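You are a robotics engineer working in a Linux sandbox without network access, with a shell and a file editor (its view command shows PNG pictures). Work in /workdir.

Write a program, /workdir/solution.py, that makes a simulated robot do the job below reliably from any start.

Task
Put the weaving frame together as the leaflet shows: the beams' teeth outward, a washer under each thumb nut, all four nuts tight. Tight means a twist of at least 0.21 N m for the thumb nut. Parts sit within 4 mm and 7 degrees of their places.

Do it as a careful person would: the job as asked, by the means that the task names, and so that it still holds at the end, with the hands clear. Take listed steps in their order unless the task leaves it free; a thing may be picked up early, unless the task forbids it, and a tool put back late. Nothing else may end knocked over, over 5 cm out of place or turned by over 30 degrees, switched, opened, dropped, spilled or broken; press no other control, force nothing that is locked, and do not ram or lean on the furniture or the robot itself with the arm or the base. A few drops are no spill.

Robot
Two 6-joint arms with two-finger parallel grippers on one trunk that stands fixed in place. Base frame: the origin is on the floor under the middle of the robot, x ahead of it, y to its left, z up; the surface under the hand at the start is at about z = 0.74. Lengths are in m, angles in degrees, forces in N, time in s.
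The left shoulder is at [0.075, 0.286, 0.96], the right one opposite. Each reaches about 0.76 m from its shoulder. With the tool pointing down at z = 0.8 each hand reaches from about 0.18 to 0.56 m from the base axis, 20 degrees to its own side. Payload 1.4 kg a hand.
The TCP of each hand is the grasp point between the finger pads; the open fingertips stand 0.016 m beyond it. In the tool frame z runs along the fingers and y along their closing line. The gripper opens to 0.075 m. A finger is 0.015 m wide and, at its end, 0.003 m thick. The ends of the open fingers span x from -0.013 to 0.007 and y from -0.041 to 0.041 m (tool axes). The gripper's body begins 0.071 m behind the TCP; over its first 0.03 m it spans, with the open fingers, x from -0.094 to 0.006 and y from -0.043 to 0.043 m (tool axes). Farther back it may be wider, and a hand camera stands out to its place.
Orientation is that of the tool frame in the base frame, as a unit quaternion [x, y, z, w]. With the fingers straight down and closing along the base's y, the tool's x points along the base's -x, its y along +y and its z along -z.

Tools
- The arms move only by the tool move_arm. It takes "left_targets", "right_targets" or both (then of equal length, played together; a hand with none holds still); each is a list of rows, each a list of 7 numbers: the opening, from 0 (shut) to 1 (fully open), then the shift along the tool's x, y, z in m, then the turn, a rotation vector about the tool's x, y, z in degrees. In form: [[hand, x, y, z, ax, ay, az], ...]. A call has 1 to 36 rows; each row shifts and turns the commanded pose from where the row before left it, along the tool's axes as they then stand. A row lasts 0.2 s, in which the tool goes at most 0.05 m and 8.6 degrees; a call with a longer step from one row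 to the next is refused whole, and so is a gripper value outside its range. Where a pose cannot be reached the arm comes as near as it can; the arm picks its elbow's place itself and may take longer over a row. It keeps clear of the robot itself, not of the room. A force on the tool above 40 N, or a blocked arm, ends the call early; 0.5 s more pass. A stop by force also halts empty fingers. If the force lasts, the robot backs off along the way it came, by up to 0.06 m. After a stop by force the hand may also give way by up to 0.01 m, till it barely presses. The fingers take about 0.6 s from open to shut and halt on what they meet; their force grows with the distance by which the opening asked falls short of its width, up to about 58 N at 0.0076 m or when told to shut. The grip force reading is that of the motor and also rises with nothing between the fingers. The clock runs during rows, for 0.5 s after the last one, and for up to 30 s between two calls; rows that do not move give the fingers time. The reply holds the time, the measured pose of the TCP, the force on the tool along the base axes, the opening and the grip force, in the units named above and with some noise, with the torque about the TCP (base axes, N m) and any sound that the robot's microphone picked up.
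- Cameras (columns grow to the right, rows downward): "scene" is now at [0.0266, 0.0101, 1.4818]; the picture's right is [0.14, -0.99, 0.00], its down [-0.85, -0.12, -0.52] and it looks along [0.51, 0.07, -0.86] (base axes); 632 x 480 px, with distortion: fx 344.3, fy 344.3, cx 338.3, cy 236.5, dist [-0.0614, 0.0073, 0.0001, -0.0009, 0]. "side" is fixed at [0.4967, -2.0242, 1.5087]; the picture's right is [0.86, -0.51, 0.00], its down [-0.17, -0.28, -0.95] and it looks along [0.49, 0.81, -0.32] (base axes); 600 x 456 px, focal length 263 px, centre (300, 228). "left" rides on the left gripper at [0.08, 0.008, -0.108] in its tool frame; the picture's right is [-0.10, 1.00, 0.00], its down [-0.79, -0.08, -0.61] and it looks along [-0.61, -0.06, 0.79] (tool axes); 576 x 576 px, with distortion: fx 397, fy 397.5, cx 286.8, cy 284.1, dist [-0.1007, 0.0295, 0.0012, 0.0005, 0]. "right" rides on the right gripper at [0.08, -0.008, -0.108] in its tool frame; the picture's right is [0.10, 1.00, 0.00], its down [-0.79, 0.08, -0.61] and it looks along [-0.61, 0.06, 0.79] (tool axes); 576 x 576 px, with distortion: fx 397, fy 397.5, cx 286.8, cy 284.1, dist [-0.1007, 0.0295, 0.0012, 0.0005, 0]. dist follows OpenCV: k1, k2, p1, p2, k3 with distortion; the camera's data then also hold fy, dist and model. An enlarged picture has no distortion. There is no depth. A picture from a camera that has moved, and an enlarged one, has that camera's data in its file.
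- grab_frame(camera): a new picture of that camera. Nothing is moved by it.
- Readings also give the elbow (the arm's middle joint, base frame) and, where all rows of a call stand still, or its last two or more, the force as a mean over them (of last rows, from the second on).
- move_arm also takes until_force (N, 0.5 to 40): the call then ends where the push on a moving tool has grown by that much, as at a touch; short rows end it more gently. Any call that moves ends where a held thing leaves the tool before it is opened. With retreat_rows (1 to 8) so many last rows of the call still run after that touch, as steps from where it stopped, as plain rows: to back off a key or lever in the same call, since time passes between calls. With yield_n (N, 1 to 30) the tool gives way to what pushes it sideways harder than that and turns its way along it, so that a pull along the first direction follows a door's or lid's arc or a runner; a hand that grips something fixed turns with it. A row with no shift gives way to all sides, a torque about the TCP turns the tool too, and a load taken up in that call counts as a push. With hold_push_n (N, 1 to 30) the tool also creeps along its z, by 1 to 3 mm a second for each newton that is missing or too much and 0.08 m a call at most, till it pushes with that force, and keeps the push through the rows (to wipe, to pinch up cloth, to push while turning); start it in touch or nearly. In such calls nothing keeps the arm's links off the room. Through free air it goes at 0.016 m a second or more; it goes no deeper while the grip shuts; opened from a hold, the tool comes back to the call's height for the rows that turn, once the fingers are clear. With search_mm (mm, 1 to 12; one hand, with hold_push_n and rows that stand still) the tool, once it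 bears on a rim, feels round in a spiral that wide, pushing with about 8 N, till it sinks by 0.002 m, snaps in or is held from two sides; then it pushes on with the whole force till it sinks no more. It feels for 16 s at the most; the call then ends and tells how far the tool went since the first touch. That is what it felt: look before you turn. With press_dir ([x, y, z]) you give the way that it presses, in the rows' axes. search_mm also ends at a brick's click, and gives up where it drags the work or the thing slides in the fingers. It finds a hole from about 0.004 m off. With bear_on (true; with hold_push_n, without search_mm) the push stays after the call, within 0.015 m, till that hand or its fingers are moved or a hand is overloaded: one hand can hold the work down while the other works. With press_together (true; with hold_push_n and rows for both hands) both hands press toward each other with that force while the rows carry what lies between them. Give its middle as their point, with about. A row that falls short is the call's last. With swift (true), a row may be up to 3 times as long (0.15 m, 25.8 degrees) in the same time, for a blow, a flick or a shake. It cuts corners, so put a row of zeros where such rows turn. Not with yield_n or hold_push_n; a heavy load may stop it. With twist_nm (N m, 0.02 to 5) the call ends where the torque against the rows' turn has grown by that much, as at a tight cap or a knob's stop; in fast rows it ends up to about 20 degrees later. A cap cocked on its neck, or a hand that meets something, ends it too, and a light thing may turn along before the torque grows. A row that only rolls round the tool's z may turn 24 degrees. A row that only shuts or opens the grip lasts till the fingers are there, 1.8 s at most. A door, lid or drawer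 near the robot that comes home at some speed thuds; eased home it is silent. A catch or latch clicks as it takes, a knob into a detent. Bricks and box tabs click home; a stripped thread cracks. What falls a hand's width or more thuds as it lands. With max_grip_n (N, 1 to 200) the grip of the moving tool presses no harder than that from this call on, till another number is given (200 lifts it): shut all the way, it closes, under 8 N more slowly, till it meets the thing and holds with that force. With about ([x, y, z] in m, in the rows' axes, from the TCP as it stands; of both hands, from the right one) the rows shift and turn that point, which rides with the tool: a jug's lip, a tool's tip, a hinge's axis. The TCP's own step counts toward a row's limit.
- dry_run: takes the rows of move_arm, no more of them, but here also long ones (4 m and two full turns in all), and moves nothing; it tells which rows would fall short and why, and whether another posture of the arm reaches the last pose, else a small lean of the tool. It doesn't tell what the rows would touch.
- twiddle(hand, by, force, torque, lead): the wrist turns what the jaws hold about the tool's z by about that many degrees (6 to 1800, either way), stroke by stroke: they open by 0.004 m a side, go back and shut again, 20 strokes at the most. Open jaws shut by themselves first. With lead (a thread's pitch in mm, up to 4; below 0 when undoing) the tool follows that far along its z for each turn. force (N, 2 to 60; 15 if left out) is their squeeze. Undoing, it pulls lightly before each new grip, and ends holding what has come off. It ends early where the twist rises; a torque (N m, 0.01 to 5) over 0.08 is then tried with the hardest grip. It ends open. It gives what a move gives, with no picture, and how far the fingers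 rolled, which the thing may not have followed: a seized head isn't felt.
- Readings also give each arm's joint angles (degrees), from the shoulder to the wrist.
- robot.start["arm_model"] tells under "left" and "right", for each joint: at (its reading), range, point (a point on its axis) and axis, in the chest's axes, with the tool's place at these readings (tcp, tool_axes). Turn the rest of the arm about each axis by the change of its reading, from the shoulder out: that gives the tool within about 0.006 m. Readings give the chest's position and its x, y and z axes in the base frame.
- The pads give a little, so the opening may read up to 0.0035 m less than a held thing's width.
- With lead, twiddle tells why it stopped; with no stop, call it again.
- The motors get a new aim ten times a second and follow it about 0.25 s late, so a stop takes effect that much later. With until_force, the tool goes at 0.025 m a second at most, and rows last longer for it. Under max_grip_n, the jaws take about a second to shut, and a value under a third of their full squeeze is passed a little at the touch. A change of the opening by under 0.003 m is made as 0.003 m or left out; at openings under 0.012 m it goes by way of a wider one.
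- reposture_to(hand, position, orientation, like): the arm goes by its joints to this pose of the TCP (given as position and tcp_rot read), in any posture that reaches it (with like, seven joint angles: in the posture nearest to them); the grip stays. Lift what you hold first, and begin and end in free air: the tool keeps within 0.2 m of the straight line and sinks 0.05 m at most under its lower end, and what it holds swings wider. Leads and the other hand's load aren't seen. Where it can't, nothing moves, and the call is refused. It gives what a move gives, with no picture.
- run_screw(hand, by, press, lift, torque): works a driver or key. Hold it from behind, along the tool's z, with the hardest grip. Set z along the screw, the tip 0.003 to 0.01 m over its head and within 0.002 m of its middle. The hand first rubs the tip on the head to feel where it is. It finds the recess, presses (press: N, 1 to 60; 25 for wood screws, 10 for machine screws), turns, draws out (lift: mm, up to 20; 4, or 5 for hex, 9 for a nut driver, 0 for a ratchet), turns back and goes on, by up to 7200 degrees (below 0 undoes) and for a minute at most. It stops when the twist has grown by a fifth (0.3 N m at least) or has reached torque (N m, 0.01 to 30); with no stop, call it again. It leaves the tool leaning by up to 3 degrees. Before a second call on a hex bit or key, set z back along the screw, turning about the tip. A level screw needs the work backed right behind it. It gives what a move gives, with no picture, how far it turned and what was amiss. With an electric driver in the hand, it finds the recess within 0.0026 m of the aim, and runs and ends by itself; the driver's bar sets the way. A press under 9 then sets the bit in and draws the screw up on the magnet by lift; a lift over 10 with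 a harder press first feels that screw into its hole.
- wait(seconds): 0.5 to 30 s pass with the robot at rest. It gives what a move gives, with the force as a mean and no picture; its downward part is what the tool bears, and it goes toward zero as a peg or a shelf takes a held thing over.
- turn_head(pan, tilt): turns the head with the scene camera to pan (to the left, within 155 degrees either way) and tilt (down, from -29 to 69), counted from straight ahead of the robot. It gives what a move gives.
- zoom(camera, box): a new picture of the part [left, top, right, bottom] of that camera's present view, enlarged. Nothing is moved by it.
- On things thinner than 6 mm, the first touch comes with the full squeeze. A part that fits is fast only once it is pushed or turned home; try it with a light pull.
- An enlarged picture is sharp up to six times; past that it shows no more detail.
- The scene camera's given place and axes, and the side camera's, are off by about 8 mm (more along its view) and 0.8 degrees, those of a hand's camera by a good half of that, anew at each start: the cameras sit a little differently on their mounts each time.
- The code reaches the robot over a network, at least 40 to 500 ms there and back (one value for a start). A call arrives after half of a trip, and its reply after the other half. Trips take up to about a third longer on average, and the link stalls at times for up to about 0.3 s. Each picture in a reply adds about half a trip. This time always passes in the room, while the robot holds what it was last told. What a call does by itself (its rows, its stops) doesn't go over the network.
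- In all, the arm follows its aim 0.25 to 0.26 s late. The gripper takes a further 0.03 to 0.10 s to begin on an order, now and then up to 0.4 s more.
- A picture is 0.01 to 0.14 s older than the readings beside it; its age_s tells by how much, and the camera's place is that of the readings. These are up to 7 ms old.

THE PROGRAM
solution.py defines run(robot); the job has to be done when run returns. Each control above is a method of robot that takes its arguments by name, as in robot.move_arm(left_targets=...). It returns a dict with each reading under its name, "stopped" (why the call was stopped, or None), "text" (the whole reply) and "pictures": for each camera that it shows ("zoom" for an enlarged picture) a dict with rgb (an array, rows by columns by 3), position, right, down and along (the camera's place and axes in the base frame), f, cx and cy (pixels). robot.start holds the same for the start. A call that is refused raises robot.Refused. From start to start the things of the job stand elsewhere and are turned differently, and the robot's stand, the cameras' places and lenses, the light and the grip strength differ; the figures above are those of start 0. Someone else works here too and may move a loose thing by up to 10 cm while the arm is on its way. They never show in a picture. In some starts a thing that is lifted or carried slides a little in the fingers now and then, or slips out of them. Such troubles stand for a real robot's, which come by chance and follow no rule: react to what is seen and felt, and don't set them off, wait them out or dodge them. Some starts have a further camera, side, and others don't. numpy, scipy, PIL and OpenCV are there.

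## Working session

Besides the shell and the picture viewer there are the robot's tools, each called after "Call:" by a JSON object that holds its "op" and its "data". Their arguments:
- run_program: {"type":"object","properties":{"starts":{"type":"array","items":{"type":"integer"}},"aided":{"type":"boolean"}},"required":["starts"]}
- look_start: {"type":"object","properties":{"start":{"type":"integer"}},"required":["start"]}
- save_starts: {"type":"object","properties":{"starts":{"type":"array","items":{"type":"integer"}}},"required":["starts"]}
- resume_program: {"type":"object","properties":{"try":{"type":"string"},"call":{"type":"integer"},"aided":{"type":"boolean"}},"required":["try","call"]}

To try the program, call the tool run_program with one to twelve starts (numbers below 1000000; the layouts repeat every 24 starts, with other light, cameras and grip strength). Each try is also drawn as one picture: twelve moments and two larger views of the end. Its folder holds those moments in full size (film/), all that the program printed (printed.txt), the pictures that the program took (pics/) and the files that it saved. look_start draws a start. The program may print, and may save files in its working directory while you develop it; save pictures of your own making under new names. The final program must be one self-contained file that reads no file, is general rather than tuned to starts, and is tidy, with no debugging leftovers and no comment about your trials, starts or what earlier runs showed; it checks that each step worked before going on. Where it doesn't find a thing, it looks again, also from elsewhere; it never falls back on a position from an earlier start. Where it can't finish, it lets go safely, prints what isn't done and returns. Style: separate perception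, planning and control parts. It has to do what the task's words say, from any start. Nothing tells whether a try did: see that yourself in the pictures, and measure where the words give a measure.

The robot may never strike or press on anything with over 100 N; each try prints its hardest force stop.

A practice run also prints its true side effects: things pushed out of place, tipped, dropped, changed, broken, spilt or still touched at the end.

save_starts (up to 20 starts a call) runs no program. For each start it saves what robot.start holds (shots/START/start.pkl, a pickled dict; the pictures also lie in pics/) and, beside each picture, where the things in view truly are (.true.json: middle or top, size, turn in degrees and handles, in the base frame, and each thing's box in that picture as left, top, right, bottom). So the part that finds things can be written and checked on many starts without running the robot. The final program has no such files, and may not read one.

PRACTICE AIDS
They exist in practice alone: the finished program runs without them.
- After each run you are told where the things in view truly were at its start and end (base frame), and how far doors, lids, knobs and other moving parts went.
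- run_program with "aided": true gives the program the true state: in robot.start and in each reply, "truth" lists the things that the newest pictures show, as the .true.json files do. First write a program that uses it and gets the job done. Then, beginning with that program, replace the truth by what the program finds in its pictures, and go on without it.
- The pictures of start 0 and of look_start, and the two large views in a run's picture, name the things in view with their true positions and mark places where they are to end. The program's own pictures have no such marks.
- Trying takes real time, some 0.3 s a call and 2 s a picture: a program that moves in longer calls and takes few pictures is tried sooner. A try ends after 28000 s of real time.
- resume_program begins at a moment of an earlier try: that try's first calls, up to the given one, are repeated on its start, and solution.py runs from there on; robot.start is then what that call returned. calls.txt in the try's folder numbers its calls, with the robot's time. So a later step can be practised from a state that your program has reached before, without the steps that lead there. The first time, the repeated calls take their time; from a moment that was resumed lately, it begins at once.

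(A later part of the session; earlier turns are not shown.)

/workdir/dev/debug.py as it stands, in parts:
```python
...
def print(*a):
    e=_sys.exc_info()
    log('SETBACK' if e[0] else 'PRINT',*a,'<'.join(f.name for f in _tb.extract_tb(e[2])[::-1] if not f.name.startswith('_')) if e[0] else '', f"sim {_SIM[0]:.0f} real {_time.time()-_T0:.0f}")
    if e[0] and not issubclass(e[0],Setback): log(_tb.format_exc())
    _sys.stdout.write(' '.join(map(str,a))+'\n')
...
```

```bash
cd /workdir; diff -ru dev/src_041 src | head -400; cat dev/build.sh; cat dev/all14; cat dev/all15
```

```text
diff -ru dev/src_041/20_kit.py src/20_kit.py
--- dev/src_041/20_kit.py	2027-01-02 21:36:40.706942754 +0000
+++ src/20_kit.py	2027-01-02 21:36:40.740615282 +0000
@@ -222,9 +222,10 @@
            holders=[at(0, 350, 16)], places=[at(0, -30, 45)], entries=(14,), keys=[(75, 0, 0), (-75, 0, 0)],
            grasps=pinch((0, 0, 0), 22, LEANS, bite=7))
 COMB = Kind("comb", comb_shape(), [0.5, 2, -0.1, 0.4, -2.6, -0.3], about(EZ, 180),
-            rests=[at(), at(z=3.7) @ turn(EX, 90)], holders=[at(110, -360, 3)], places=[at(0, 40, 5)],
-            entries=(15,), keys=[(15, 0, 0), (-15, 0, 0)],
-            grasps=pinch((0, 0, 46), 7.4, LEANS, pad=(0, 8), cost=1) + [
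-                g for pad in ((1, 10), (4, 14.2), (-2.5, 14.2))
-                for g in pinch((0, 0, 46), 51, ALL_ROUND[5:-4], EX, pad=pad)])
+            rests=[at(), at(z=3.7) @ turn(EX, 90), at(z=14) @ turn(EY, 75)],
+            holders=[at(110, -360, 3)], places=[at(0, 40, 5)], entries=(15,), keys=[(15, 0, 0), (-15, 0, 0)],
+            grasps=pinch((0, 0, 46), 7.4, LEANS, pad=(0, 8), cost=1)
+            + pinch((0, 0, 46), 7.4, (-100, -75, -55, -45, -35, 55, 75, 100), pad=(0, 8), cost=2)
+            + [g for pad in ((1, 10), (4, 14.2), (-2.5, 14.2))
+               for g in pinch((0, 0, 46), 51, ALL_ROUND[5:-4], EX, pad=pad)])
 STEPS = (BEAM, WASHER, NUT, BLOCK, BAR, COMB)   # in the leaflet's order
diff -ru dev/src_041/32_finding.py src/32_finding.py
--- dev/src_041/32_finding.py	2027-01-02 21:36:40.706987494 +0000
+++ src/32_finding.py	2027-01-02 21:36:40.740375632 +0000
@@ -10,25 +10,28 @@
     return apply(T, np.stack([x, y, 0 * x], -1))
 
 
-def find_board(picture):
-    """The board's rough pose: the rectangle of its size that is lighter than its surroundings all round."""
-    cell, band = 0.005, 3
-    half = np.round(BOARD_HALF / cell).astype(int)
-    best = (12.0, None)
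+def rough_boards(picture):
+    """Poses that the board may have: rectangles of about its size that are lighter than their surroundings all round.
+
+    The camera's height is not known well, so a few sizes are tried.
+    """
+    cell, band, best = 0.005, 3, {}
     for yaw in range(-30, 31, 2):
         origin = frame((0.5, 0, BOARD_TOP)) @ turn(EZ, yaw)
-        points = level_grid(origin, 0.45, 0.85, cell)
+        points = level_grid(origin, 0.48, 0.88, cell)
         red = picture.shows(picture.read_pose, points)[..., 0]
-        rises = []
-        for axis, size in ((0, (2 * half[1], band)), (1, (band, 2 * half[0]))):
-            strip = cv2.blur(red, size)
-            rises += [np.roll(strip, side * (half[axis] - 2), axis) - np.roll(strip, side * (half[axis] + 2), axis)
-                      for side in (-1, 1)]
-        score = (np.min(rises, 0) + np.mean(rises, 0))[half[0]:-half[0], half[1]:-half[1]] / 2
-        if score.max() > best[0]:
-            x, y = np.unravel_index(score.argmax(), score.shape) + half
-            best = (score.max(), frame(points[x, y], origin[:3, :3]))
-    return best[1]
+        for scale in (0.96, 0.98, 1, 1.02, 1.04):
+            half, rises = np.round(BOARD_HALF * scale / cell).astype(int), []
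+            for axis, size in ((0, (2 * half[1], band)), (1, (band, 2 * half[0]))):
+                strip = cv2.blur(red, size)
+                rises += [np.roll(strip, side * (half[axis] - 2), axis) - np.roll(strip, side * (half[axis] + 2), axis)
+                          for side in (-1, 1)]
+            rim = half + band
+            score = (np.min(rises, 0) + np.mean(rises, 0))[rim[0]:-rim[0], rim[1]:-rim[1]] / 2
+            if score.max() > best.get(scale, [12.0])[0]:
+                x, y = np.unravel_index(score.argmax(), score.shape) + rim
+                best[scale] = (score.max(), frame(points[x, y], origin[:3, :3]))
+    return [pose for _, pose in best.values()]
 
 
 def set_white(picture, camera, board, scenery=()):
@@ -124,9 +127,22 @@
                 tried.append(fresh[0])
                 candidates += self.search(kind, fresh[0], likeness, any_tilt)
                 accept(SURE)
+        if kind is BEAM and wanted - len(found) > 1:
+            candidates += self.stacked(candidates, known)
         accept(self.least)
         return found
 
+    def stacked(self, candidates, known):
+        """For the best fits of parts that hide each other: the fits of each as lying on one of the others."""
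+        distinct, results = [], []
+        for mark, body in sorted(candidates, key=lambda item: -item[0]):
+            if mark > FAINT and not any(self.clash(body, other) for other in distinct):
+                distinct.append(body)
+        for lower, upper in itertools.permutations(distinct[:3], 2):
+            self.take_in(known + [lower])
+            results += self.settle(upper.kind, upper.pose)
+        return results
+
     def find_frame(self, pieces, near):
         """The best fit of the base with what is seated on it, as (shape, pose in its frame), flat and near a pose."""
         def fitted(pose, doubt):
diff -ru dev/src_041/34_tracking.py src/34_tracking.py
--- dev/src_041/34_tracking.py	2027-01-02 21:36:40.707028904 +0000
+++ src/34_tracking.py	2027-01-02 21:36:40.740239882 +0000
@@ -74,15 +74,14 @@
         for pan, tilt in ((8, 57), (35, 55), (-25, 55), (8, 40)):
             self.robot.turn_head(pan=pan, tilt=tilt)
             picture = Picture(self.picture("scene"))
-            rough = find_board(picture)
-            for pose in () if rough is None else (rough, rough @ turn(EZ, 180)):
-                board = Unknown(pose, lying_spread(20, 2), [(BOARD.shape, np.eye(4))])
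-                viewer = Unknown(picture.read_pose, spread_of(9, 0.8))
-                Fit(picture, viewer, np.eye(4), [board], spacing=3).run(rounds(12))
-                if board.support > 0.42:
-                    self.scene.board = Body(BOARD, board.pose)
-                    self.robot.turn_head(pan=heading(board.pose[:3, 3] - viewer.pose[:3, 3]), tilt=57)
-                    return
+            fits = [Fit(picture, Unknown(picture.read_pose, spread_of(9, 0.8)), np.eye(4),
+                        [Unknown(rough @ spin, lying_spread(20, 2), [(BOARD.shape, np.eye(4))])], spacing=3)
+                    for rough in rough_boards(picture) for spin in about(EZ, 180)]
+            best = max((fit.run(rounds(12)) for fit in fits), key=lambda fit: fit.viewer.support, default=None)
+            if best is not None and best.viewer.support > 0.42:
+                self.scene.board = Body(BOARD, best.things[0].pose)
+                self.robot.turn_head(pan=heading(self.scene.board.pose[:3, 3] - best.viewer.pose[:3, 3]), tilt=57)
+                return
         raise Setback("the board is not in sight")
 
     def survey(self):
@@ -173,7 +172,7 @@
         doubt = 3 * picture.focal[0] / 0.17 * math.sqrt(np.trace(spread[:3, :3]) / 3 + (0.8 * MM) ** 2)
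         fit = prepared(tool).run(rounds(doubt + picture.focal[0] / 60))
         if doubt > 25 or fit.viewer.support < 0.33:
-            starts = prepared(tool).sweep(min(max(2 * doubt, 40), 130))[:3]
+            starts = prepared(tool).sweep(min(max(2 * doubt, 40), 130))[:7 if doubt > 60 else 3]
             starts = [prepared(start, 0).run(rounds(14) + rounds(30)).viewer.pose for start in starts]
             fit = max([fit] + [prepared(start).run(rounds(14)) for start in starts], key=lambda f: f.viewer.support)
         if fit.things[1].outline > 65 and fit.things[1].presence < LIKELY:
diff -ru dev/src_041/60_control.py src/60_control.py
--- dev/src_041/60_control.py	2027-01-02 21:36:40.706819414 +0000
+++ src/60_control.py	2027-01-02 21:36:40.740852012 +0000
@@ -82,6 +82,7 @@
     def travel(self, goal, terrain):
         poses = path(self, goal, terrain)
         if poses is None:
+            self.misses.append(goal)
             raise Setback(f"the {self.side} hand has no free way")
         self.follow(poses, trust=0.8)
         if self.stopped or gap(self.pose, goal)[0] > 0.015:
diff -ru dev/src_041/65_handling.py src/65_handling.py
--- dev/src_041/65_handling.py	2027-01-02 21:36:40.706854354 +0000
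+++ src/65_handling.py	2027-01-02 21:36:40.741112732 +0000
@@ -26,12 +26,12 @@
         side = 1 if arm.side == "left" else -1
         views = ((-70, 200, 130, 0, 0), (-60, 110, 110, 25, -30), (-20, 250, 115, 15, 35), (-90, 170, 100, -10, -50),
                  (-30, 160, 105, 30, 0))   # x, y, z (mm, board frame), lean and yaw (degrees)
-        arm.calibration = Calibration(arm.linkage)
-        arm.calibration.follow(arm.reading)
         arm.grip = FULL_OPENING
         for attempt in range(3):
-            shots = []
-            for x, y, z, lean, yaw in views:
+            arm.calibration = Calibration(arm.linkage)
+            arm.calibration.follow(arm.reading)
+            shots, matched = [], 0
+            for x, y, z, lean, yaw in views[attempt:] + views[:attempt]:
                 spot = apply(self.scene.board.pose, np.array([x - 15 * attempt, y * side, z]) * MM)
                 bearing = heading(spot - arm.linkage.swivel)
                 lean += 25 * (np.linalg.norm((spot - arm.linkage.swivel)[:2]) > 0.42 and lean < 15)
@@ -43,9 +43,12 @@
                 arm.mount = mount
                 for reading, picture in shots:
                     arm.calibration.follow(reading)
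-                    self.eyes.go_over(arm, picture)
-                return
-        raise Setback(f"the {arm.side} hand's fingertips do not show")
+                    with contextlib.suppress(Setback):
+                        self.eyes.go_over(arm, picture)
+                        matched += 1
+                if matched >= len(shots) - 1:
+                    return
+        raise Setback(f"the {arm.side} hand cannot be calibrated")
 
     def carry(self, move):
         if isinstance(move, Slide):
#!/bin/bash
# build.sh [extra dev files]: joins src/*.py (and dev files) into solution.py
cd /workdir; python3 - "$@" <<'P'
import glob,sys
parts=[open(f).read().strip('\n') for f in sorted(glob.glob('src/*.py'))+sys.argv[1:]]
open('solution.py','w').write('\n\n\n'.join(parts)+'\n')
compile(open('solution.py').read(),'solution.py','exec')
P
#!/bin/bash
cd /workdir; export OMP_NUM_THREADS=1 OPENBLAS_NUM_THREADS=1; (python3 dev/t14.py -0 "$@" > /tmp/p1 2>&1 & python3 dev/t14.py -1 "$@" > /tmp/p2 2>&1; wait); cat /tmp/p1 /tmp/p2 | sort | cut -c1-200
#!/bin/bash
cd /workdir; export OMP_NUM_THREADS=1 OPENBLAS_NUM_THREADS=1; (python3 dev/t15.py -0 "$@" > /tmp/p1 2>&1 & python3 dev/t15.py -1 "$@" > /tmp/p2 2>&1; wait); cat /tmp/p1 /tmp/p2 | sort | sed -E 's/(be|wa|nu|ba)[LR][0-9]+>[0-9]\([0-5]\) //g; s/T[lr][0-9]+ //g; s/be[LR][0-9]+>s\([0-9]+\) //g; s/sim .*cpu//' | cut -c1-330
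```

```bash
cd /workdir; time timeout 560 dev/all14 040
```

```text
                                                         ~~~~~~~~~~~~~~~~~~^^^
    t=time.time(); h=first(run); sc=h.scene; T=truth(int(run.split('start')[1])%24); B=[c for k,c in T if k is BOARD][0]; out=[]
  File "/workdir/dev/t14.py", line 18, in <module>
IndexError: list index out of range
Traceback (most recent call last):
real	0m8.021s
user	0m7.731s
sys	0m0.355s
```

```bash
cd /workdir; cat dev/t14.py; cat dev/t15.py; cat /tmp/p1 /tmp/p2; ls runs | grep -c .; ls runs | grep 040
```

```text
# t14.py [-v] [runs]: redoes the first survey of recorded runs and compares with the truth; caches scenes for dev/t15.py
exec(open('/workdir/dev/resurvey.py').read().split("J=Finder.judge")[0])
def truth(layout):
    out=[]
    for f in glob.glob(f'/workdir/shots/{layout}/pics/*.true.json'):
        j=json.load(open(f))
        for t in (j if isinstance(j,list) else j['things']):
            if t['name'] in NAMES and not any(o[0] is NAMES[t['name']] and np.allclose(o[1],t['centre'],atol=.003) for o in out): out.append((NAMES[t['name']],np.array(t['centre'])))
    return out
def first(run):
    i=surveys(run)[0]; snaps=sorted(glob.glob(rundir(run)+'/snap*.pkl')); h=at_snap(run,int(snaps[0][-8:-4])); h.eyes.robot._r.i=i-1
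    sc=Scene(); sc.board=h.scene.board; h.scene=h.eyes.scene=sc; _survey(h.eyes); return h
if __name__=='__main__':
  runs=[a for a in sys.argv[1:] if a[0]!='-'] or sorted(d.split('/')[-2] for d in glob.glob('/workdir/runs/03[4-9]*/record.pkl')+glob.glob('/workdir/runs/04*/record.pkl'))
  if '-0' in sys.argv: runs=runs[::2]
  if '-1' in sys.argv: runs=runs[1::2]
  for run in runs:
    t=time.time(); h=first(run); sc=h.scene; T=truth(int(run.split('start')[1])%24); B=[c for k,c in T if k is BOARD][0]; out=[]
    to=frame([B[0],B[1],BOARD_TOP])@inverse(sc.board.pose); left=list(sc.parts)
    for k,c in T:
        if k in STEPS:
            def mid(p): v=apply(to@p.pose,k.shape.corners); return (v.min(0)+v.max(0))/2
            q=min((p for p in left if p.kind is k),key=lambda p:np.linalg.norm(mid(p)-c),default=None); d=9 if q is None else np.linalg.norm(mid(q)-c)
            if d<.012: left.remove(q)
            if d>.004: out.append(f'{k.name}{np.round(c*1000).astype(int)}:'+('MISSED' if d>=.012 else f'{d*1000:.0f}mm'))
    out+=[f"extra {p.kind.name}{'~'*(not p.level)}{np.round(apply(to,p.middle)*1000).astype(int)}" for p in left]
    _print(run[2:3]+run[9:].rjust(3,'_'),len([1 for k,c in T if k in STEPS]),len(sc.parts),*out,'%.0fs'%(time.time()-t),flush=True)
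    pickle.dump((sc.board.pose,sc.base.pose,[(p.kind.name,p.pose,p.level) for p in sc.parts],sc.surroundings.heights.astype(np.float16)),open(f'/workdir/dev/scenes/{run}.pkl','wb'))
# t15.py [runs]: whole job in the kinematic fake from the scenes that t14.py has cached, with the run's own calibration
exec(open('/workdir/dev/t7.py').read().split("if __name__")[0])
class _U(pickle.Unpickler):
    def persistent_load(s,i): return None if i in('robot','None') else globals()[i]
_faked=faked; CAL=[]
def faked(s,sc=None):
    h,r=_faked(s,sc)
    if not os.environ.get('ADV'):
        for a,v in zip(h.arms,CAL): a.calibration.values=v.copy(); a.calibration.values[30:]=0
    return h,r
def load(run):
    fs=sorted(glob.glob(f'/workdir/runs/{run}/snap*.pkl')); CAL[:]=[a.calibration.values for a in _U(open(fs[min(6,len(fs)-1)],'rb')).load()[1].arms]
    return scene_of(run)[0]
if __name__=='__main__':
  runs=[a for a in sys.argv[1:] if a[0]!='-'] or sorted(f.split('/')[-1][:-4] for f in glob.glob('/workdir/dev/scenes/0*_start*.pkl'))
  if '-0' in sys.argv: runs=runs[::2]
  if '-1' in sys.argv: runs=runs[1::2]
  for run in runs: whole(run[2:3]+run[9:].rjust(3,'_'),load(run))
Traceback (most recent call last):
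  File "/workdir/dev/t14.py", line 18, in <module>
    t=time.time(); h=first(run); sc=h.scene; T=truth(int(run.split('start')[1])%24); B=[c for k,c in T if k is BOARD][0]; out=[]
                                                         ~~~~~~~~~~~~~~~~~~^^^
IndexError: list index out of range
151
040_start102
040_start103
040_start104
040_start105
040_start107
040_start111
040_start114
040_start63
040_start66
040_start97
040_start98
040_start99
```

```bash
cd /workdir; time timeout 570 dev/all14 $(ls runs | grep ^040)
```

```text
0102 14 14 6s
0103 14 14 6s
0104 14 14 10s
0105 14 14 6s
0107 14 14 5s
0111 14 14 6s
0114 14 14 20s
0_63 14 14 6s
0_66 14 14 5s
0_97 14 14 8s
0_98 14 14 5s
0_99 14 14 6s
real	0m51.907s
user	1m19.816s
sys	0m2.440s
```

```bash
cd /workdir; time timeout 570 dev/all15 $(ls runs | grep ^040)
```

```text
0102 waL35>0(9) waR0>s(10) nuR48>2(7) blL35>0(4) blR35>1(3) coR28>s(11) coL0>0(0)  16s
0103 waR10>s(10) nuR48>2(6) blR45>s(23) blR35>0(9) coR28>s(6) blR38>s(18) blR35>1(6) coR0>s(7) coL12>0(0)  23s
0104 blR4>s(4) blL0>0(0) blR35>1(7) coR0>s(6) coL0>0(0)  19s
0105 beL28>0(6) waR10>s(12) waR20>s(11) blL35>0(5) blR24>1(2) coR55>0(12)  17s
0107 waR0>s(10) blR35>0(3) blR24>1(1) coR28>0(4)  14s
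0111 blR4>s(16) blR35>0(8) coR0>s(2) blR24>s(16) blR35>1(8) coR35>0(5)  25s
0114 blR24>0(2) blR0>1(0) coR24>0(2)  13s
0_63 blR4>s(16) blR35>0(8) coR0>s(2) blR24>s(16) blR35>1(8) coL24>0(3)  24s
0_66 blR24>0(2) blR0>1(0) coR24>0(2)  13s
0_97 waR45>1(12) waR20>s(11) nuR0>s(6) blL35>0(3) blR35SLIDE[-9  0] blR20SLIDE[-2 -1] blR42>1(13) coR28>s(11) coL12>0(0)  19s
0_98 blR24>0(1) blR0>1(0) coR24>0(1)  13s
0_99 waR0>s(12) waR10>s(10) blR0>s(10) blL35>0(4) blR20SLIDE[-6 -2] blR45>s(12) blL0>1(0) coR28>s(12) coL12>0(1)  21s
real	2m10.847s
user	3m32.175s
sys	0m4.739s
```

```bash
cd /workdir; awk 'length>120' src/*.py; dev/build.sh; md5sum solution.py; wc solution.py; python3 -m pyflakes solution.py 2>&1 | head; python3 -c "import solution; print('ok')"; grep -n "^import\|^from" solution.py; rm -rf runs/03[0-8]*/pics; df -h . | tail -1; cp solution.py dev/solution_clean_044.py; rm -rf dev/src_044; cp -r src dev/src_044
```

```text
670e9aa8e945ea577183ae28e0d7ea20  solution.py
  2586  16304 136396 solution.py
python3.13: No module named pyflakes
ok
7:import contextlib
8:import functools
9:import itertools
10:import math
12:import cv2
13:import numpy as np
14:from scipy.ndimage import minimum_filter
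15:from scipy.spatial import ConvexHull
16:from scipy.spatial.transform import Rotation
/dev/vda        252G   43G   39G  53% /
```

Call:
{"op": "run_program", "data": {"starts": [166,167,159,160,161,162,164,145,147,148,150,153]}}

```text
start 166: the program ran to its end; ended at 1630 s after 713 calls; force stops 0; side effects: none; picture: runs/045_start166/film.png
truly, at the start (base frame, m): toothed warp beam middle [0.46, 0.42, 0.767], turned -90.0 degrees; heddle block middle [0.454, -0.035, 0.772], turned 115.0 degrees; toothed warp beam middle [0.46, 0.49, 0.767], turned -90.0 degrees; heddle block middle [0.57, -0.05, 0.776], turned -90.0 degrees; grooved heddle bar middle [0.412, 0.61, 0.76], turned -81.0 degrees; weaving comb middle [0.57, -0.14, 0.789], turned -90.0 degrees; thick washer middle [0.495, 0.02, 0.759], turned -90.0 degrees; thick washer middle [0.495, -0.035, 0.759], turned -90.0 degrees; thick washer middle [0.495, -0.09, 0.759], turned -90.0 degrees; thick washer middle [0.495, -0.145, 0.759], turned -90.0 degrees; thumb nut middle [0.386, 0.044, 0.756], turned 36.0 degrees; thumb nut middle [0.315, 0.042, 0.756], turned 87.0 degrees; thumb nut middle [0.321, -0.122, 0.756], turned -25.0 degrees; thumb nut middle [0.373, -0.175, 0.756], turned -166.0 degrees; frame base middle [0.47, 0.22, 0.776], turned -90.0 degrees; weaving frame board middle [0.46, 0.22, 0.754], turned -90.0 degrees
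truly, at the end (base frame, m): toothed warp beam middle [0.476, 0.333, 0.777], turned 89.0 degrees; heddle block middle [0.549, 0.187, 0.78], turned 90.0 degrees; toothed warp beam middle [0.473, 0.103, 0.777], turned -91.0 degrees; heddle block middle [0.399, 0.189, 0.78], turned -91.0 degrees; grooved heddle bar middle [0.472, 0.188, 0.794], turned -90.0 degrees; weaving comb middle [0.475, 0.258, 0.791], turned 89.0 degrees; thick washer middle [0.4, 0.329, 0.787], turned -158.0 degrees; thumb nut middle [0.548, 0.107, 0.796], turned -79.0 degrees; thumb nut middle [0.4, 0.329, 0.796], turned 149.0 degrees; thumb nut middle [0.55, 0.327, 0.796], turned -132.0 degrees; thumb nut middle [0.398, 0.109, 0.796], turned -78.0 degrees
Looking again: the washer does not sit in its place.
The weaving frame is put together.

start 167: the program ran to its end; ended at 1466 s after 756 calls; force stops 0; side effects: none; picture: runs/045_start167/film.png
truly, at the start (base frame, m): toothed warp beam middle [0.51, 0.27, 0.767], turned -90.0 degrees; heddle block middle [0.62, -0.13, 0.776], turned -90.0 degrees; toothed warp beam middle [0.51, 0.34, 0.767], turned -90.0 degrees; heddle block middle [0.586, -0.325, 0.772], turned 115.0 degrees; grooved heddle bar middle [0.483, 0.485, 0.76], turned -72.0 degrees; weaving comb middle [0.62, -0.29, 0.789], turned -90.0 degrees; thick washer middle [0.545, -0.13, 0.759], turned -90.0 degrees; thick washer middle [0.545, -0.185, 0.759], turned -90.0 degrees; thick washer middle [0.545, -0.24, 0.759], turned -90.0 degrees; thick washer middle [0.545, -0.295, 0.759], turned -90.0 degrees; thumb nut middle [0.439, -0.174, 0.756], turned -146.0 degrees; thumb nut middle [0.369, -0.134, 0.756], turned 84.0 degrees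; thumb nut middle [0.401, -0.259, 0.756], turned 167.0 degrees; thumb nut middle [0.653, -0.338, 0.756], turned -174.0 degrees; frame base middle [0.52, 0.07, 0.776], turned -90.0 degrees; weaving frame board middle [0.51, 0.07, 0.754], turned -90.0 degrees
truly, at the end (base frame, m): toothed warp beam middle [0.521, -0.043, 0.777], turned -90.0 degrees; heddle block middle [0.445, 0.041, 0.78], turned -90.0 degrees; toothed warp beam middle [0.519, 0.186, 0.777], turned 90.0 degrees; heddle block middle [0.595, 0.042, 0.78], turned 90.0 degrees; grooved heddle bar middle [0.52, 0.041, 0.794], turned -90.0 degrees; weaving comb middle [0.52, 0.111, 0.791], turned 90.0 degrees; thick washer middle [0.445, 0.181, 0.787], turned -76.0 degrees; thumb nut middle [0.595, -0.039, 0.796], turned 140.0 degrees; thumb nut middle [0.594, 0.181, 0.796], turned 118.0 degrees; thumb nut middle [0.445, -0.039, 0.796], turned -34.0 degrees; thumb nut middle [0.444, 0.181, 0.796], turned -97.0 degrees
Looking again: the nut has gone from under the hand.
The weaving frame is put together.

start 159: the program ran to its end; ended at 1506 s after 853 calls; force stops 0; side effects: none; picture: runs/045_start159/film.png
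truly, at the start (base frame, m): toothed warp beam middle [0.41, 0.32, 0.767], turned -90.0 degrees; heddle block middle [0.443, -0.317, 0.753], turned 20.0 degrees; toothed warp beam middle [0.41, 0.39, 0.767], turned -90.0 degrees; heddle block middle [0.581, -0.225, 0.755], turned -32.0 degrees; grooved heddle bar middle [0.41, 0.471, 0.766], turned -90.0 degrees; weaving comb middle [0.52, -0.24, 0.789], turned -90.0 degrees; thick washer middle [0.445, -0.08, 0.759], turned -90.0 degrees; thick washer middle [0.445, -0.135, 0.759], turned -90.0 degrees; thick washer middle [0.445, -0.19, 0.759], turned -90.0 degrees; thick washer middle [0.445, -0.245, 0.759], turned -90.0 degrees; thumb nut middle [0.387, -0.106, 0.756], turned 69.0 degrees; thumb nut middle [0.298, -0.108, 0.756], turned -31.0 degrees; thumb nut middle [0.318, -0.241, 0.756], turned -66.0 degrees; thumb nut middle [0.299, -0.171, 0.756], turned -175.0 degrees; frame base middle [0.42, 0.12, 0.776], turned -90.0 degrees; weaving frame board middle [0.41, 0.12, 0.754], turned -90.0 degrees
truly, at the end (base frame, m): toothed warp beam middle [0.421, 0.005, 0.777], turned -90.0 degrees; heddle block middle [0.494, 0.091, 0.78], turned 91.0 degrees; toothed warp beam middle [0.417, 0.235, 0.777], turned 91.0 degrees; heddle block middle [0.345, 0.089, 0.78], turned 91.0 degrees; grooved heddle bar middle [0.418, 0.09, 0.794], turned -89.0 degrees; weaving comb middle [0.418, 0.161, 0.791], turned -90.0 degrees; thick washer middle [0.345, 0.01, 0.787], turned 152.0 degrees; thick washer middle [0.343, 0.23, 0.787], turned 46.0 degrees; thumb nut middle [0.495, 0.011, 0.796], turned 77.0 degrees; thumb nut middle [0.493, 0.231, 0.796], turned -33.0 degrees; thumb nut middle [0.345, 0.01, 0.796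], turned -102.0 degrees; thumb nut middle [0.343, 0.23, 0.796], turned 171.0 degrees
Looking again: the beam is not in the fingers as it was.
Looking again: the block does not go on.
The weaving frame is put together.

start 160: the program ran to its end; ended at 1642 s after 801 calls; force stops 0; side effects: none; picture: runs/045_start160/film.png
truly, at the start (base frame, m): toothed warp beam middle [0.51, 0.22, 0.767], turned -90.0 degrees; heddle block middle [0.514, -0.449, 0.755], turned 91.0 degrees; toothed warp beam middle [0.51, 0.29, 0.767], turned -90.0 degrees; heddle block middle [0.569, -0.241, 0.763], turned 78.0 degrees; grooved heddle bar middle [0.495, 0.425, 0.76], turned -97.0 degrees; weaving comb middle [0.62, -0.34, 0.789], turned -90.0 degrees; thick washer middle [0.545, -0.18, 0.759], turned -90.0 degrees; thick washer middle [0.547, -0.231, 0.76], turned -93.0 degrees; thick washer middle [0.545, -0.29, 0.759], turned -90.0 degrees; thick washer middle [0.545, -0.345, 0.759], turned -90.0 degrees; thumb nut middle [0.377, -0.21, 0.756], turned 11.0 degrees; thumb nut middle [0.41, -0.397, 0.756], turned -167.0 degrees; thumb nut middle [0.377, -0.345, 0.756], turned 166.0 degrees; thumb nut middle [0.403, -0.266, 0.756], turned -137.0 degrees; frame base middle [0.52, 0.02, 0.776], turned -90.0 degrees; weaving frame board middle [0.51, 0.02, 0.754], turned -90.0 degrees
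truly, at the end (base frame, m): toothed warp beam middle [0.518, -0.096, 0.777], turned -91.0 degrees; heddle block middle [0.445, -0.01, 0.78], turned -91.0 degrees; toothed warp beam middle [0.524, 0.133, 0.777], turned 89.0 degrees; heddle block middle [0.595, -0.013, 0.78], turned -91.0 degrees; grooved heddle bar middle [0.519, -0.011, 0.794], turned -91.0 degrees; weaving comb middle [0.522, 0.059, 0.791], turned -91.0 degrees; thick washer middle [0.593, -0.092, 0.787], turned -133.0 degrees; thick washer middle [0.599, 0.127, 0.787], turned -42.0 degrees; thick washer middle [0.444, -0.09, 0.787], turned 149.0 degrees; thumb nut middle [0.598, 0.127, 0.796], turned 12.0 degrees; thumb nut middle [0.593, -0.093, 0.796], turned -63.0 degrees; thumb nut middle [0.444, -0.09, 0.796], turned 161.0 degrees; thumb nut middle [0.448, 0.13, 0.796], turned -161.0 degrees
Looking again: the base is not where it was.
Looking again: the base is not where it was.
Looking again: the base is not where it was.
Looking again: the base is not where it was.
Looking again: the base is not where it was.
The weaving frame is put together.

start 161: the program ran to its end; ended at 1578 s after 691 calls; force stops 0; side effects: none; picture: runs/045_start161/film.png
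truly, at the start (base frame, m): toothed warp beam middle [0.51, 0.37, 0.767], turned -90.0 degrees; heddle block middle [0.571, -0.077, 0.767], turned -174.0 degrees; toothed warp beam middle [0.51, 0.44, 0.767], turned -90.0 degrees; heddle block middle [0.399, -0.136, 0.772], turned -116.0 degrees; grooved heddle bar middle [0.504, 0.557, 0.76], turned -47.0 degrees; weaving comb middle [0.62, -0.19, 0.789], turned -90.0 degrees; thick washer middle [0.545, -0.03, 0.759], turned -90.0 degrees; thick washer middle [0.545, -0.085, 0.761], turned -91.0 degrees; thick washer middle [0.545, -0.14, 0.759], turned -90.0 degrees; thick washer middle [0.545, -0.195, 0.759], turned -90.0 degrees; thumb nut middle [0.397, -0.029, 0.756], turned -108.0 degrees; thumb nut middle [0.381, -0.259, 0.751], turned 7.0 degrees; thumb nut middle [0.487, -0.1, 0.756], turned -87.0 degrees; thumb nut middle [0.657, -0.134, 0.756], turned 124.0 degrees; frame base middle [0.52, 0.17, 0.776], turned -90.0 degrees; weaving frame board middle [0.51, 0.17, 0.754], turned -90.0 degrees
truly, at the end (base frame, m): toothed warp beam middle [0.518, 0.057, 0.777], turned -92.0 degrees; heddle block middle [0.445, 0.144, 0.78], turned 89.0 degrees; toothed warp beam middle [0.523, 0.287, 0.777], turned 89.0 degrees; heddle block middle [0.595, 0.141, 0.78], turned -91.0 degrees; grooved heddle bar middle [0.519, 0.142, 0.794], turned -91.0 degrees; weaving comb middle [0.522, 0.212, 0.791], turned -92.0 degrees; thick washer middle [0.448, 0.284, 0.787], turned -106.0 degrees; thick washer middle [0.443, 0.064, 0.787], turned -119.0 degrees; thumb nut middle [0.599, 0.281, 0.796], turned -18.0 degrees; thumb nut middle [0.444, 0.064, 0.796], turned 144.0 degrees; thumb nut middle [0.594, 0.061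, 0.796], turned -73.0 degrees; thumb nut middle [0.449, 0.284, 0.796], turned 116.0 degrees
The weaving frame is put together.

start 162: the program ran to its end; ended at 1165 s after 678 calls; force stops 0; side effects: none; picture: runs/045_start162/film.png
truly, at the start (base frame, m): toothed warp beam middle [0.41, 0.27, 0.767], turned -90.0 degrees; heddle block middle [0.483, -0.124, 0.772], turned 74.0 degrees; toothed warp beam middle [0.41, 0.34, 0.767], turned -90.0 degrees; heddle block middle [0.52, -0.2, 0.776], turned -90.0 degrees; grooved heddle bar middle [0.371, 0.513, 0.751], turned 89.0 degrees; weaving comb middle [0.52, -0.29, 0.789], turned -90.0 degrees; thick washer middle [0.445, -0.13, 0.759], turned -90.0 degrees; thick washer middle [0.445, -0.185, 0.759], turned -90.0 degrees; thick washer middle [0.445, -0.24, 0.759], turned -90.0 degrees; thick washer middle [0.445, -0.295, 0.759], turned -90.0 degrees; thumb nut middle [0.301, -0.127, 0.756], turned 173.0 degrees; thumb nut middle [0.397, -0.173, 0.756], turned 17.0 degrees; thumb nut middle [0.309, -0.282, 0.756], turned 120.0 degrees; thumb nut middle [0.491, -0.339, 0.756], turned -13.0 degrees; frame base middle [0.42, 0.07, 0.776], turned -90.0 degrees; weaving frame board middle [0.41, 0.07, 0.754], turned -90.0 degrees
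truly, at the end (base frame, m): toothed warp beam middle [0.415, -0.045, 0.777], turned -91.0 degrees; heddle block middle [0.342, 0.041, 0.78], turned 90.0 degrees; toothed warp beam middle [0.419, 0.185, 0.777], turned 89.0 degrees; heddle block middle [0.491, 0.04, 0.78], turned -90.0 degrees; grooved heddle bar middle [0.416, 0.04, 0.794], turned 89.0 degrees; weaving comb middle [0.418, 0.11, 0.791], turned -91.0 degrees; thick washer middle [0.493, 0.179, 0.787], turned -137.0 degrees; thick washer middle [0.49, -0.041, 0.787], turned -64.0 degrees; thick washer middle [0.341, -0.038, 0.787], turned -45.0 degrees; thumb nut middle [0.493, 0.179, 0.796], turned 14.0 degrees; thumb nut middle [0.491, -0.041, 0.796], turned 9.0 degrees; thumb nut middle [0.341, -0.039, 0.796], turned 63.0 degrees; thumb nut middle [0.343, 0.181, 0.796], turned 3.0 degrees
The weaving frame is put together.

start 164: the program ran to its end; ended at 1422 s after 688 calls; force stops 0; side effects: none; picture: runs/045_start164/film.png
truly, at the start (base frame, m): toothed warp beam middle [0.51, 0.22, 0.767], turned -90.0 degrees; heddle block middle [0.374, -0.181, 0.772], turned 112.0 degrees; toothed warp beam middle [0.51, 0.29, 0.767], turned -90.0 degrees; heddle block middle [0.566, -0.286, 0.764], turned -83.0 degrees; grooved heddle bar middle [0.518, 0.433, 0.76], turned 78.0 degrees; weaving comb middle [0.62, -0.34, 0.789], turned -90.0 degrees; thick washer middle [0.545, -0.18, 0.759], turned -90.0 degrees; thick washer middle [0.545, -0.235, 0.759], turned -90.0 degrees; thick washer middle [0.539, -0.295, 0.759], turned -64.0 degrees; thick washer middle [0.545, -0.345, 0.759], turned -90.0 degrees; thumb nut middle [0.389, -0.232, 0.756], turned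 -103.0 degrees; thumb nut middle [0.429, -0.155, 0.756], turned -75.0 degrees; thumb nut middle [0.481, -0.283, 0.756], turned -47.0 degrees; thumb nut middle [0.395, -0.294, 0.756], turned 121.0 degrees; frame base middle [0.52, 0.02, 0.776], turned -90.0 degrees; weaving frame board middle [0.51, 0.02, 0.754], turned -90.0 degrees
truly, at the end (base frame, m): toothed warp beam middle [0.524, -0.092, 0.777], turned -89.0 degrees; heddle block middle [0.597, -0.006, 0.78], turned 91.0 degrees; toothed warp beam middle [0.519, 0.137, 0.777], turned 91.0 degrees; heddle block middle [0.447, -0.009, 0.78], turned -89.0 degrees; grooved heddle bar middle [0.52, -0.008, 0.794], turned 91.0 degrees; weaving comb middle [0.521, 0.062, 0.791], turned -89.0 degrees; thick washer middle [0.599, -0.086, 0.787], turned -24.0 degrees; thick washer middle [0.594, 0.133, 0.787], turned 7.0 degrees; thick washer middle [0.447, -0.089, 0.787], turned -45.0 degrees; thumb nut middle [0.448, -0.089, 0.796], turned -21.0 degrees; thumb nut middle [0.594, 0.134, 0.796], turned -42.0 degrees; thumb nut middle [0.598, -0.086, 0.796], turned -108.0 degrees; thumb nut middle [0.444, 0.131, 0.796], turned -171.0 degrees
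The weaving frame is put together.

start 145: the program ran to its end; ended at 1725 s after 773 calls; force stops 0; side effects: none; picture: runs/045_start145/film.png
truly, at the start (base frame, m): toothed warp beam middle [0.51, 0.37, 0.767], turned -90.0 degrees; heddle block middle [0.649, -0.269, 0.753], turned 146.0 degrees; toothed warp beam middle [0.51, 0.44, 0.767], turned -90.0 degrees; heddle block middle [0.392, -0.155, 0.772], turned -151.0 degrees; grooved heddle bar middle [0.472, 0.586, 0.76], turned 82.0 degrees; weaving comb middle [0.62, -0.19, 0.789], turned -90.0 degrees; thick washer middle [0.545, -0.03, 0.759], turned -90.0 degrees; thick washer middle [0.545, -0.085, 0.759], turned -90.0 degrees; thick washer middle [0.545, -0.14, 0.759], turned -90.0 degrees; thick washer middle [0.545, -0.195, 0.759], turned -90.0 degrees; thumb nut middle [0.436, -0.028, 0.756], turned 9.0 degrees; thumb nut middle [0.489, -0.088, 0.756], turned -177.0 degrees; thumb nut middle [0.484, -0.214, 0.756], turned -50.0 degrees; thumb nut middle [0.375, -0.235, 0.756], turned 74.0 degrees; frame base middle [0.52, 0.17, 0.776], turned -90.0 degrees; weaving frame board middle [0.51, 0.17, 0.754], turned -90.0 degrees
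truly, at the end (base frame, m): toothed warp beam middle [0.53, 0.057, 0.777], turned -89.0 degrees; heddle block middle [0.452, 0.14, 0.78], turned -89.0 degrees; toothed warp beam middle [0.524, 0.286, 0.777], turned 91.0 degrees; heddle block middle [0.602, 0.144, 0.78], turned -89.0 degrees; grooved heddle bar middle [0.525, 0.142, 0.794], turned 91.0 degrees; weaving comb middle [0.525, 0.212, 0.791], turned -89.0 degrees; thumb nut middle [0.599, 0.283, 0.796], turned -60.0 degrees; thumb nut middle [0.604, 0.063, 0.796], turned -162.0 degrees; thumb nut middle [0.454, 0.06, 0.796], turned -66.0 degrees; thumb nut middle [0.449, 0.28, 0.796], turned 45.0 degrees
The weaving frame is put together.

start 147: the program ran to its end; ended at 1488 s after 794 calls; force stops 0; side effects: none; picture: runs/045_start147/film.png
truly, at the start (base frame, m): toothed warp beam middle [0.51, 0.32, 0.767], turned -90.0 degrees; heddle block middle [0.571, -0.324, 0.75], turned 126.0 degrees; toothed warp beam middle [0.51, 0.39, 0.767], turned -90.0 degrees; heddle block middle [0.538, -0.288, 0.772], turned -70.0 degrees; grooved heddle bar middle [0.453, 0.516, 0.76], turned -163.0 degrees; weaving comb middle [0.62, -0.24, 0.789], turned -90.0 degrees; thick washer middle [0.545, -0.08, 0.759], turned -90.0 degrees; thick washer middle [0.545, -0.135, 0.759], turned -90.0 degrees; thick washer middle [0.545, -0.19, 0.759], turned -90.0 degrees; thick washer middle [0.545, -0.245, 0.759], turned -90.0 degrees; thumb nut middle [0.393, -0.059, 0.756], turned -111.0 degrees; thumb nut middle [0.456, -0.044, 0.756], turned -88.0 degrees; thumb nut middle [0.402, -0.177, 0.756], turned 66.0 degrees; thumb nut middle [0.479, -0.226, 0.756], turned 79.0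 degrees; frame base middle [0.52, 0.12, 0.776], turned -90.0 degrees; weaving frame board middle [0.51, 0.12, 0.754], turned -90.0 degrees
truly, at the end (base frame, m): toothed warp beam middle [0.526, 0.009, 0.777], turned -91.0 degrees; heddle block middle [0.45, 0.094, 0.78], turned -90.0 degrees; toothed warp beam middle [0.527, 0.238, 0.777], turned 90.0 degrees; heddle block middle [0.601, 0.093, 0.78], turned -90.0 degrees; grooved heddle bar middle [0.523, 0.093, 0.794], turned 90.0 degrees; weaving comb middle [0.525, 0.164, 0.791], turned -90.0 degrees; thumb nut middle [0.601, 0.233, 0.796], turned -166.0 degrees; thumb nut middle [0.6, 0.013, 0.796], turned -166.0 degrees; thumb nut middle [0.45, 0.014, 0.796], turned -164.0 degrees; thumb nut middle [0.451, 0.234, 0.796], turned 43.0 degrees
Looking again: the beam cannot be set down as it is held.
The weaving frame is put together.

start 148: the program ran to its end; ended at 1388 s after 741 calls; force stops 0; side effects: none; picture: runs/045_start148/film.png
truly, at the start (base frame, m): toothed warp beam middle [0.46, 0.27, 0.767], turned -90.0 degrees; heddle block middle [0.523, -0.102, 0.761], turned 89.0 degrees; toothed warp beam middle [0.46, 0.34, 0.767], turned -90.0 degrees; heddle block middle [0.61, -0.219, 0.772], turned 101.0 degrees; grooved heddle bar middle [0.376, 0.465, 0.76], turned 69.0 degrees; weaving comb middle [0.57, -0.29, 0.789], turned -90.0 degrees; thick washer middle [0.495, -0.13, 0.759], turned -90.0 degrees; thick washer middle [0.495, -0.185, 0.759], turned -90.0 degrees; thick washer middle [0.495, -0.24, 0.759], turned -90.0 degrees; thick washer middle [0.495, -0.295, 0.759], turned -90.0 degrees; thumb nut middle [0.321, -0.124, 0.756], turned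 162.0 degrees; thumb nut middle [0.511, -0.34, 0.756], turned -56.0 degrees; thumb nut middle [0.342, -0.307, 0.756], turned -74.0 degrees; thumb nut middle [0.331, -0.2, 0.756], turned 114.0 degrees; frame base middle [0.47, 0.07, 0.776], turned -90.0 degrees; weaving frame board middle [0.46, 0.07, 0.754], turned -90.0 degrees
truly, at the end (base frame, m): toothed warp beam middle [0.468, -0.043, 0.777], turned -91.0 degrees; heddle block middle [0.394, 0.043, 0.78], turned -91.0 degrees; toothed warp beam middle [0.472, 0.186, 0.777], turned 89.0 degrees; heddle block middle [0.544, 0.041, 0.78], turned 89.0 degrees; grooved heddle bar middle [0.468, 0.042, 0.794], turned 89.0 degrees; weaving comb middle [0.471, 0.112, 0.791], turned -91.0 degrees; thick washer middle [0.544, -0.039, 0.787], turned -127.0 degrees; thick washer middle [0.546, 0.18, 0.787], turned -92.0 degrees; thick washer middle [0.394, -0.037, 0.787], turned 164.0 degrees; thumb nut middle [0.546, 0.181, 0.796], turned -106.0 degrees; thumb nut middle [0.396, 0.183, 0.796], turned -9.0 degrees; thumb nut middle [0.393, -0.037, 0.796], turned 21.0 degrees; thumb nut middle [0.543, -0.039, 0.796], turned 175.0 degrees
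Looking again: the left hand did not get there (stopped in row 8 (left hand): the held thing left the tool; the commanded pose is now the measured one).
The weaving frame is put together.

start 150: the program ran to its end; ended at 1393 s after 690 calls; force stops 0; side effects: none; picture: runs/045_start150/film.png
truly, at the start (base frame, m): toothed warp beam middle [0.51, 0.32, 0.767], turned -90.0 degrees; heddle block middle [0.481, -0.115, 0.772], turned 70.0 degrees; toothed warp beam middle [0.51, 0.39, 0.767], turned -90.0 degrees; heddle block middle [0.62, -0.15, 0.776], turned -90.0 degrees; grooved heddle bar middle [0.515, 0.528, 0.76], turned 91.0 degrees; weaving comb middle [0.62, -0.24, 0.789], turned -90.0 degrees; thick washer middle [0.545, -0.08, 0.759], turned -90.0 degrees; thick washer middle [0.545, -0.135, 0.759], turned -90.0 degrees; thick washer middle [0.545, -0.19, 0.759], turned -90.0 degrees; thick washer middle [0.545, -0.245, 0.759], turned -90.0 degrees; thumb nut middle [0.423, -0.045, 0.756], turned 60.0 degrees; thumb nut middle [0.538, -0.309, 0.749], turned -170.0 degrees; thumb nut middle [0.374, -0.253, 0.756], turned 97.0 degrees; thumb nut middle [0.495, -0.23, 0.756], turned -62.0 degrees; frame base middle [0.52, 0.12, 0.776], turned -90.0 degrees; weaving frame board middle [0.51, 0.12, 0.754], turned -90.0 degrees
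truly, at the end (base frame, m): toothed warp beam middle [0.524, 0.004, 0.777], turned -90.0 degrees; heddle block middle [0.598, 0.089, 0.78], turned 90.0 degrees; toothed warp beam middle [0.522, 0.233, 0.777], turned 90.0 degrees; heddle block middle [0.448, 0.088, 0.78], turned -90.0 degrees; grooved heddle bar middle [0.524, 0.09, 0.794], turned 90.0 degrees; weaving comb middle [0.523, 0.158, 0.791], turned -90.0 degrees; thumb nut middle [0.597, 0.229, 0.796], turned 29.0 degrees; thumb nut middle [0.598, 0.009, 0.796], turned -30.0 degrees; thumb nut middle [0.448, 0.008, 0.796], turned -164.0 degrees; thumb nut middle [0.447, 0.228, 0.796], turned -86.0 degrees
The weaving frame is put together.

start 153: the program ran to its end; ended at 1540 s after 824 calls; force stops 0; side effects: none; picture: runs/045_start153/film.png
truly, at the start (base frame, m): toothed warp beam middle [0.51, 0.27, 0.767], turned -90.0 degrees; heddle block middle [0.494, -0.088, 0.772], turned 7.0 degrees; toothed warp beam middle [0.51, 0.34, 0.767], turned -90.0 degrees; heddle block middle [0.417, -0.254, 0.772], turned 9.0 degrees; grooved heddle bar middle [0.458, 0.48, 0.76], turned 2.0 degrees; weaving comb middle [0.62, -0.29, 0.789], turned -90.0 degrees; thick washer middle [0.545, -0.13, 0.759], turned -90.0 degrees; thick washer middle [0.545, -0.185, 0.759], turned -90.0 degrees; thick washer middle [0.545, -0.24, 0.759], turned -90.0 degrees; thick washer middle [0.545, -0.295, 0.759], turned -90.0 degrees; thumb nut middle [0.461, -0.146, 0.756], turned 79.0 degrees; thumb nut middle [0.513, -0.343, 0.756], turned -29.0 degrees; thumb nut middle [0.401, -0.194, 0.756], turned 34.0 degrees; thumb nut middle [0.382, -0.337, 0.756], turned -156.0 degrees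; frame base middle [0.52, 0.07, 0.776], turned -90.0 degrees; weaving frame board middle [0.51, 0.07, 0.754], turned -90.0 degrees
truly, at the end (base frame, m): toothed warp beam middle [0.52, -0.043, 0.777], turned -91.0 degrees; heddle block middle [0.596, 0.042, 0.78], turned 90.0 degrees; toothed warp beam middle [0.521, 0.187, 0.777], turned 90.0 degrees; heddle block middle [0.446, 0.042, 0.78], turned 90.0 degrees; grooved heddle bar middle [0.519, 0.041, 0.794], turned -90.0 degrees; weaving comb middle [0.521, 0.111, 0.791], turned -90.0 degrees; thick washer middle [0.447, 0.182, 0.787], turned 60.0 degrees; thick washer middle [0.595, -0.038, 0.787], turned -126.0 degrees; thick washer middle [0.597, 0.182, 0.787], turned -116.0 degrees; thumb nut middle [0.596, 0.182, 0.796], turned 135.0 degrees; thumb nut middle [0.595, -0.038, 0.796], turned -84.0 degrees; thumb nut middle [0.446, 0.182, 0.796], turned 105.0 degrees; thumb nut middle [0.445, -0.038, 0.796], turned 120.0 degrees
Looking again: the left hand did not get there (stopped in row 3 (left hand): the held thing left the tool; the commanded pose is now the measured one).
Looking again: the comb cannot be set down as it is held.
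Looking again: a comb is not where it was.
Looking again: a comb is nowhere to be seen.
The weaving frame is put together.
```

```bash
cd /workdir; md5sum solution.py dev/solution_clean_044.py; ls runs | tail -13; ls runs/045_start153 | head -20; ls runs/045_start153/film; head -5 runs/045_start153/calls.txt; grep -c . runs/045_start153/calls.txt; cat dev/tw.py; cat dev/meas.py | head -40
```

```text
670e9aa8e945ea577183ae28e0d7ea20  solution.py
670e9aa8e945ea577183ae28e0d7ea20  dev/solution_clean_044.py
043_start142
045_start145
045_start147
045_start148
045_start150
045_start153
045_start159
045_start160
045_start161
045_start162
045_start164
045_start166
045_start167
calls.txt
film
film.png
pics
printed.txt
solution.py
00_0s.png
01_61s.png
02_105s.png
03_183s.png
04_269s.png
05_422s.png
06_584s.png
07_860s.png
08_1010s.png
09_1257s.png
10_1381s.png
11_1540s.png
1 3.3 s move_arm
2 11.0 s move_arm
3 12.1 s turn_head
4 12.2 s grab_frame
5 13.8 s turn_head
824
import pickle,sys,glob,re,numpy as np
for d in sorted(glob.glob(f'runs/{sys.argv[1]}_*')):
    marks=[(int(m[1]),m[2]) for m in re.finditer(r'\[(\d+)\] SCREW \d (left|right)',open(d+'/log.txt').read())]
    moves=[int(m[1]) for m in re.finditer(r'\[(\d+)\] (MOVE|SCREW|SURVEY)',open(d+'/log.txt').read())]
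    f=open(d+'/record.pkl','rb'); rec=[]
    while True:
        try: n,k,r=pickle.load(f)
        except EOFError: break
        if isinstance(r,dict): rec.append((n,k,{a:r[a] for a in r if 'torque' in a or 'opening' in a}))
    out=[]
    for c,side in marks:
        end=min([m for m in moves if m>c]+[len(rec)])
        t=[r[side+'_wrist_torque'][2] for n,k,r in rec[c:end] if n=='move_arm' and k.get(side+'_targets') and k[side+'_targets'][-1][0]==0 and abs(k[side+'_targets'][-1][6])>0.5]
        out.append(f'{t[-1]:.2f}(free {min(np.median(t[:7]),t[0]):.2f})' if t else 'none')
    print(d[5:],*out)
import sys,pickle,numpy as np,cv2
PIXEL_ORIGIN=0.0
for f in ('00_head','10_geometry','30_vision'): exec(open(f'/workdir/src/{f}.py').read())
P0=dict(bx=155,by=420,bz=9, hx0=89,hx1=131,hy0=-393,hy1=-174,hz=18,hm1=-200,hm2=-270,hmx=110,hm=6.3,hsx=15.5,hsy=4.5,
  wx0=31.5,wx1=38.5,wy0=-382,wy1=-183,wz=8, rx=44,rw=4,ry0=177,ry1=293,rz=10,
  cx=78,cw=4,cy0=328,cy1=362,cz=8,ccy=345,cc0=6,cc1=14,ccz=14,
  fx0=63,fx1=88,fy=130,fz=18,sx=75,sy=110,sr=3,sz=54,my=-30,mx=75,m=6.3,cb0=24,cb1=55,slx=15.5,sly=4.5,slc=40,
  bl=98,bw=13,bh=16,br=3.7,bhx=75,tn=8,tw=2,tl=23,tz0=2,tz1=14,
  wr=11,wh=4,whr=3.7,nr=15,nh=14,nhr=3,nph=0,
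  kx=15,ky=10,kz0=14,kz1=46,kn=6,knz=30,kt=6,
  ar=11,al=64,asr=5,asl=95,
  mt=4,mw=15,mz=36,mhw=26,mhz=46,mtz=74,mtw=2,mtt=3)
XA=np.array([[0,0,1.],[1,0,0],[0,1,0]]) # outline in (y,z), drawn along x
YA=np.array([[1.,0,0],[0,0,-1],[0,1,0]]) # outline in (x,z), drawn along -y
def shapes(p,only=None):
    globals().update(p); S={}
    s=Shape(); s.box(-bx,bx,-by,by,-bz,0,(0.3,0.3,1)); s.box(hx0,hx1,hy0,hy1,0,hz,(.3,1,1))
    for y in (hm1,hm2): s.rim(rectangle(hmx-hm,hmx+hm,y-hm,y+hm),hz)
    s.box(wx0,wx1,wy0,wy1,0,wz,(.3,1,1))
    for k in(-1,1):
        s.box(k*rx-rw,k*rx+rw,ry0,ry1,0,rz,(.3,1,1)); s.box(k*cx-cw,k*cx+cw,cy0,cy1,0,cz,(.3,1,1))
        s.box(k*cx-cw,k*cx+cw,ccy+cc0,ccy+cc1,cz,ccz,(0,1,1)); s.box(k*cx-cw,k*cx+cw,ccy-cc1,ccy-cc0,cz,ccz,(0,1,1))
    S['board']=s.finished()
    s=Shape(); 
    s.prism(np.array([[-fx1,-fy],[-fx0,-fy],[-fx0,cb0],[fx0,cb0],[fx0,-fy],[fx1,-fy],[fx1,fy],[fx0,fy],[fx0,cb1],[-fx0,cb1],[-fx0,fy],[-fx1,fy]],float),0,fz,weights=(.3,1,1),solid=False)
    s.box(-fx1,-fx0,-fy,fy,0,fz,(0,0,0)); s.box(fx0,fx1,-fy,fy,0,fz,(0,0,0)); s.box(-fx1,fx1,cb0,cb1,0,fz,(0,0,0))
    for k in(-1,1):
        s.rim(rectangle(k*mx-m,k*mx+m,my-m,my+m),fz)
        for j in(-1,1): s.cylinder(sr,fz,sz,(k*sx,j*sy),weights=(0,1,1))
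    s.rim(rectangle(-slx,slx,slc-sly,slc+sly),fz)
    S['base']=s.finished()
    s=Shape(); s.box(-bl,bl,-bw,bw,0,bh)
    for k in(-1,1): s.rim(polygon(br,24,(k*bhx,0)),bh)
    for i in range(-7,8): s.box(i*tn-tw,i*tn+tw,-tl,-bw+1,tz0,tz1,(1,1,1))
    S['beam']=s.finished()
    s=Shape(); s.cylinder(wr,0,wh); s.rim(polygon(whr,24),wh); S['washer']=s.finished()
    s=Shape(); s.prism(polygon(nr,12,phase=nph),0,nh,weights=(1,.3,1)); s.rim(polygon(nhr,24),nh); S['nut']=s.finished()
    s=Shape(); s.prism(np.array([[-kx,kz0],[kx,kz0],[kx,kz1],[kn,kz1],[kn,knz],[-kn,knz],[-kn,kz1],[-kx,kz1]],float),-ky,ky,XA,solid=False)
    s.box(-ky,ky,-kx,kx,kz0,knz,(0,0,0)); s.box(-ky,ky,-kx,-kn,kz0,kz1,(0,0,0)); s.box(-ky,ky,kn,kx,kz0,kz1,(0,0,0)); s.box(-kt,kt,-kt,kt,0,kz0+1,(1,1,0)); S['block']=s.finished()
    s=Shape(); s.cylinder(ar,-al,al,axes=XA); s.cylinder(asr,-asl,asl,axes=XA); S['bar']=s.finished()
```

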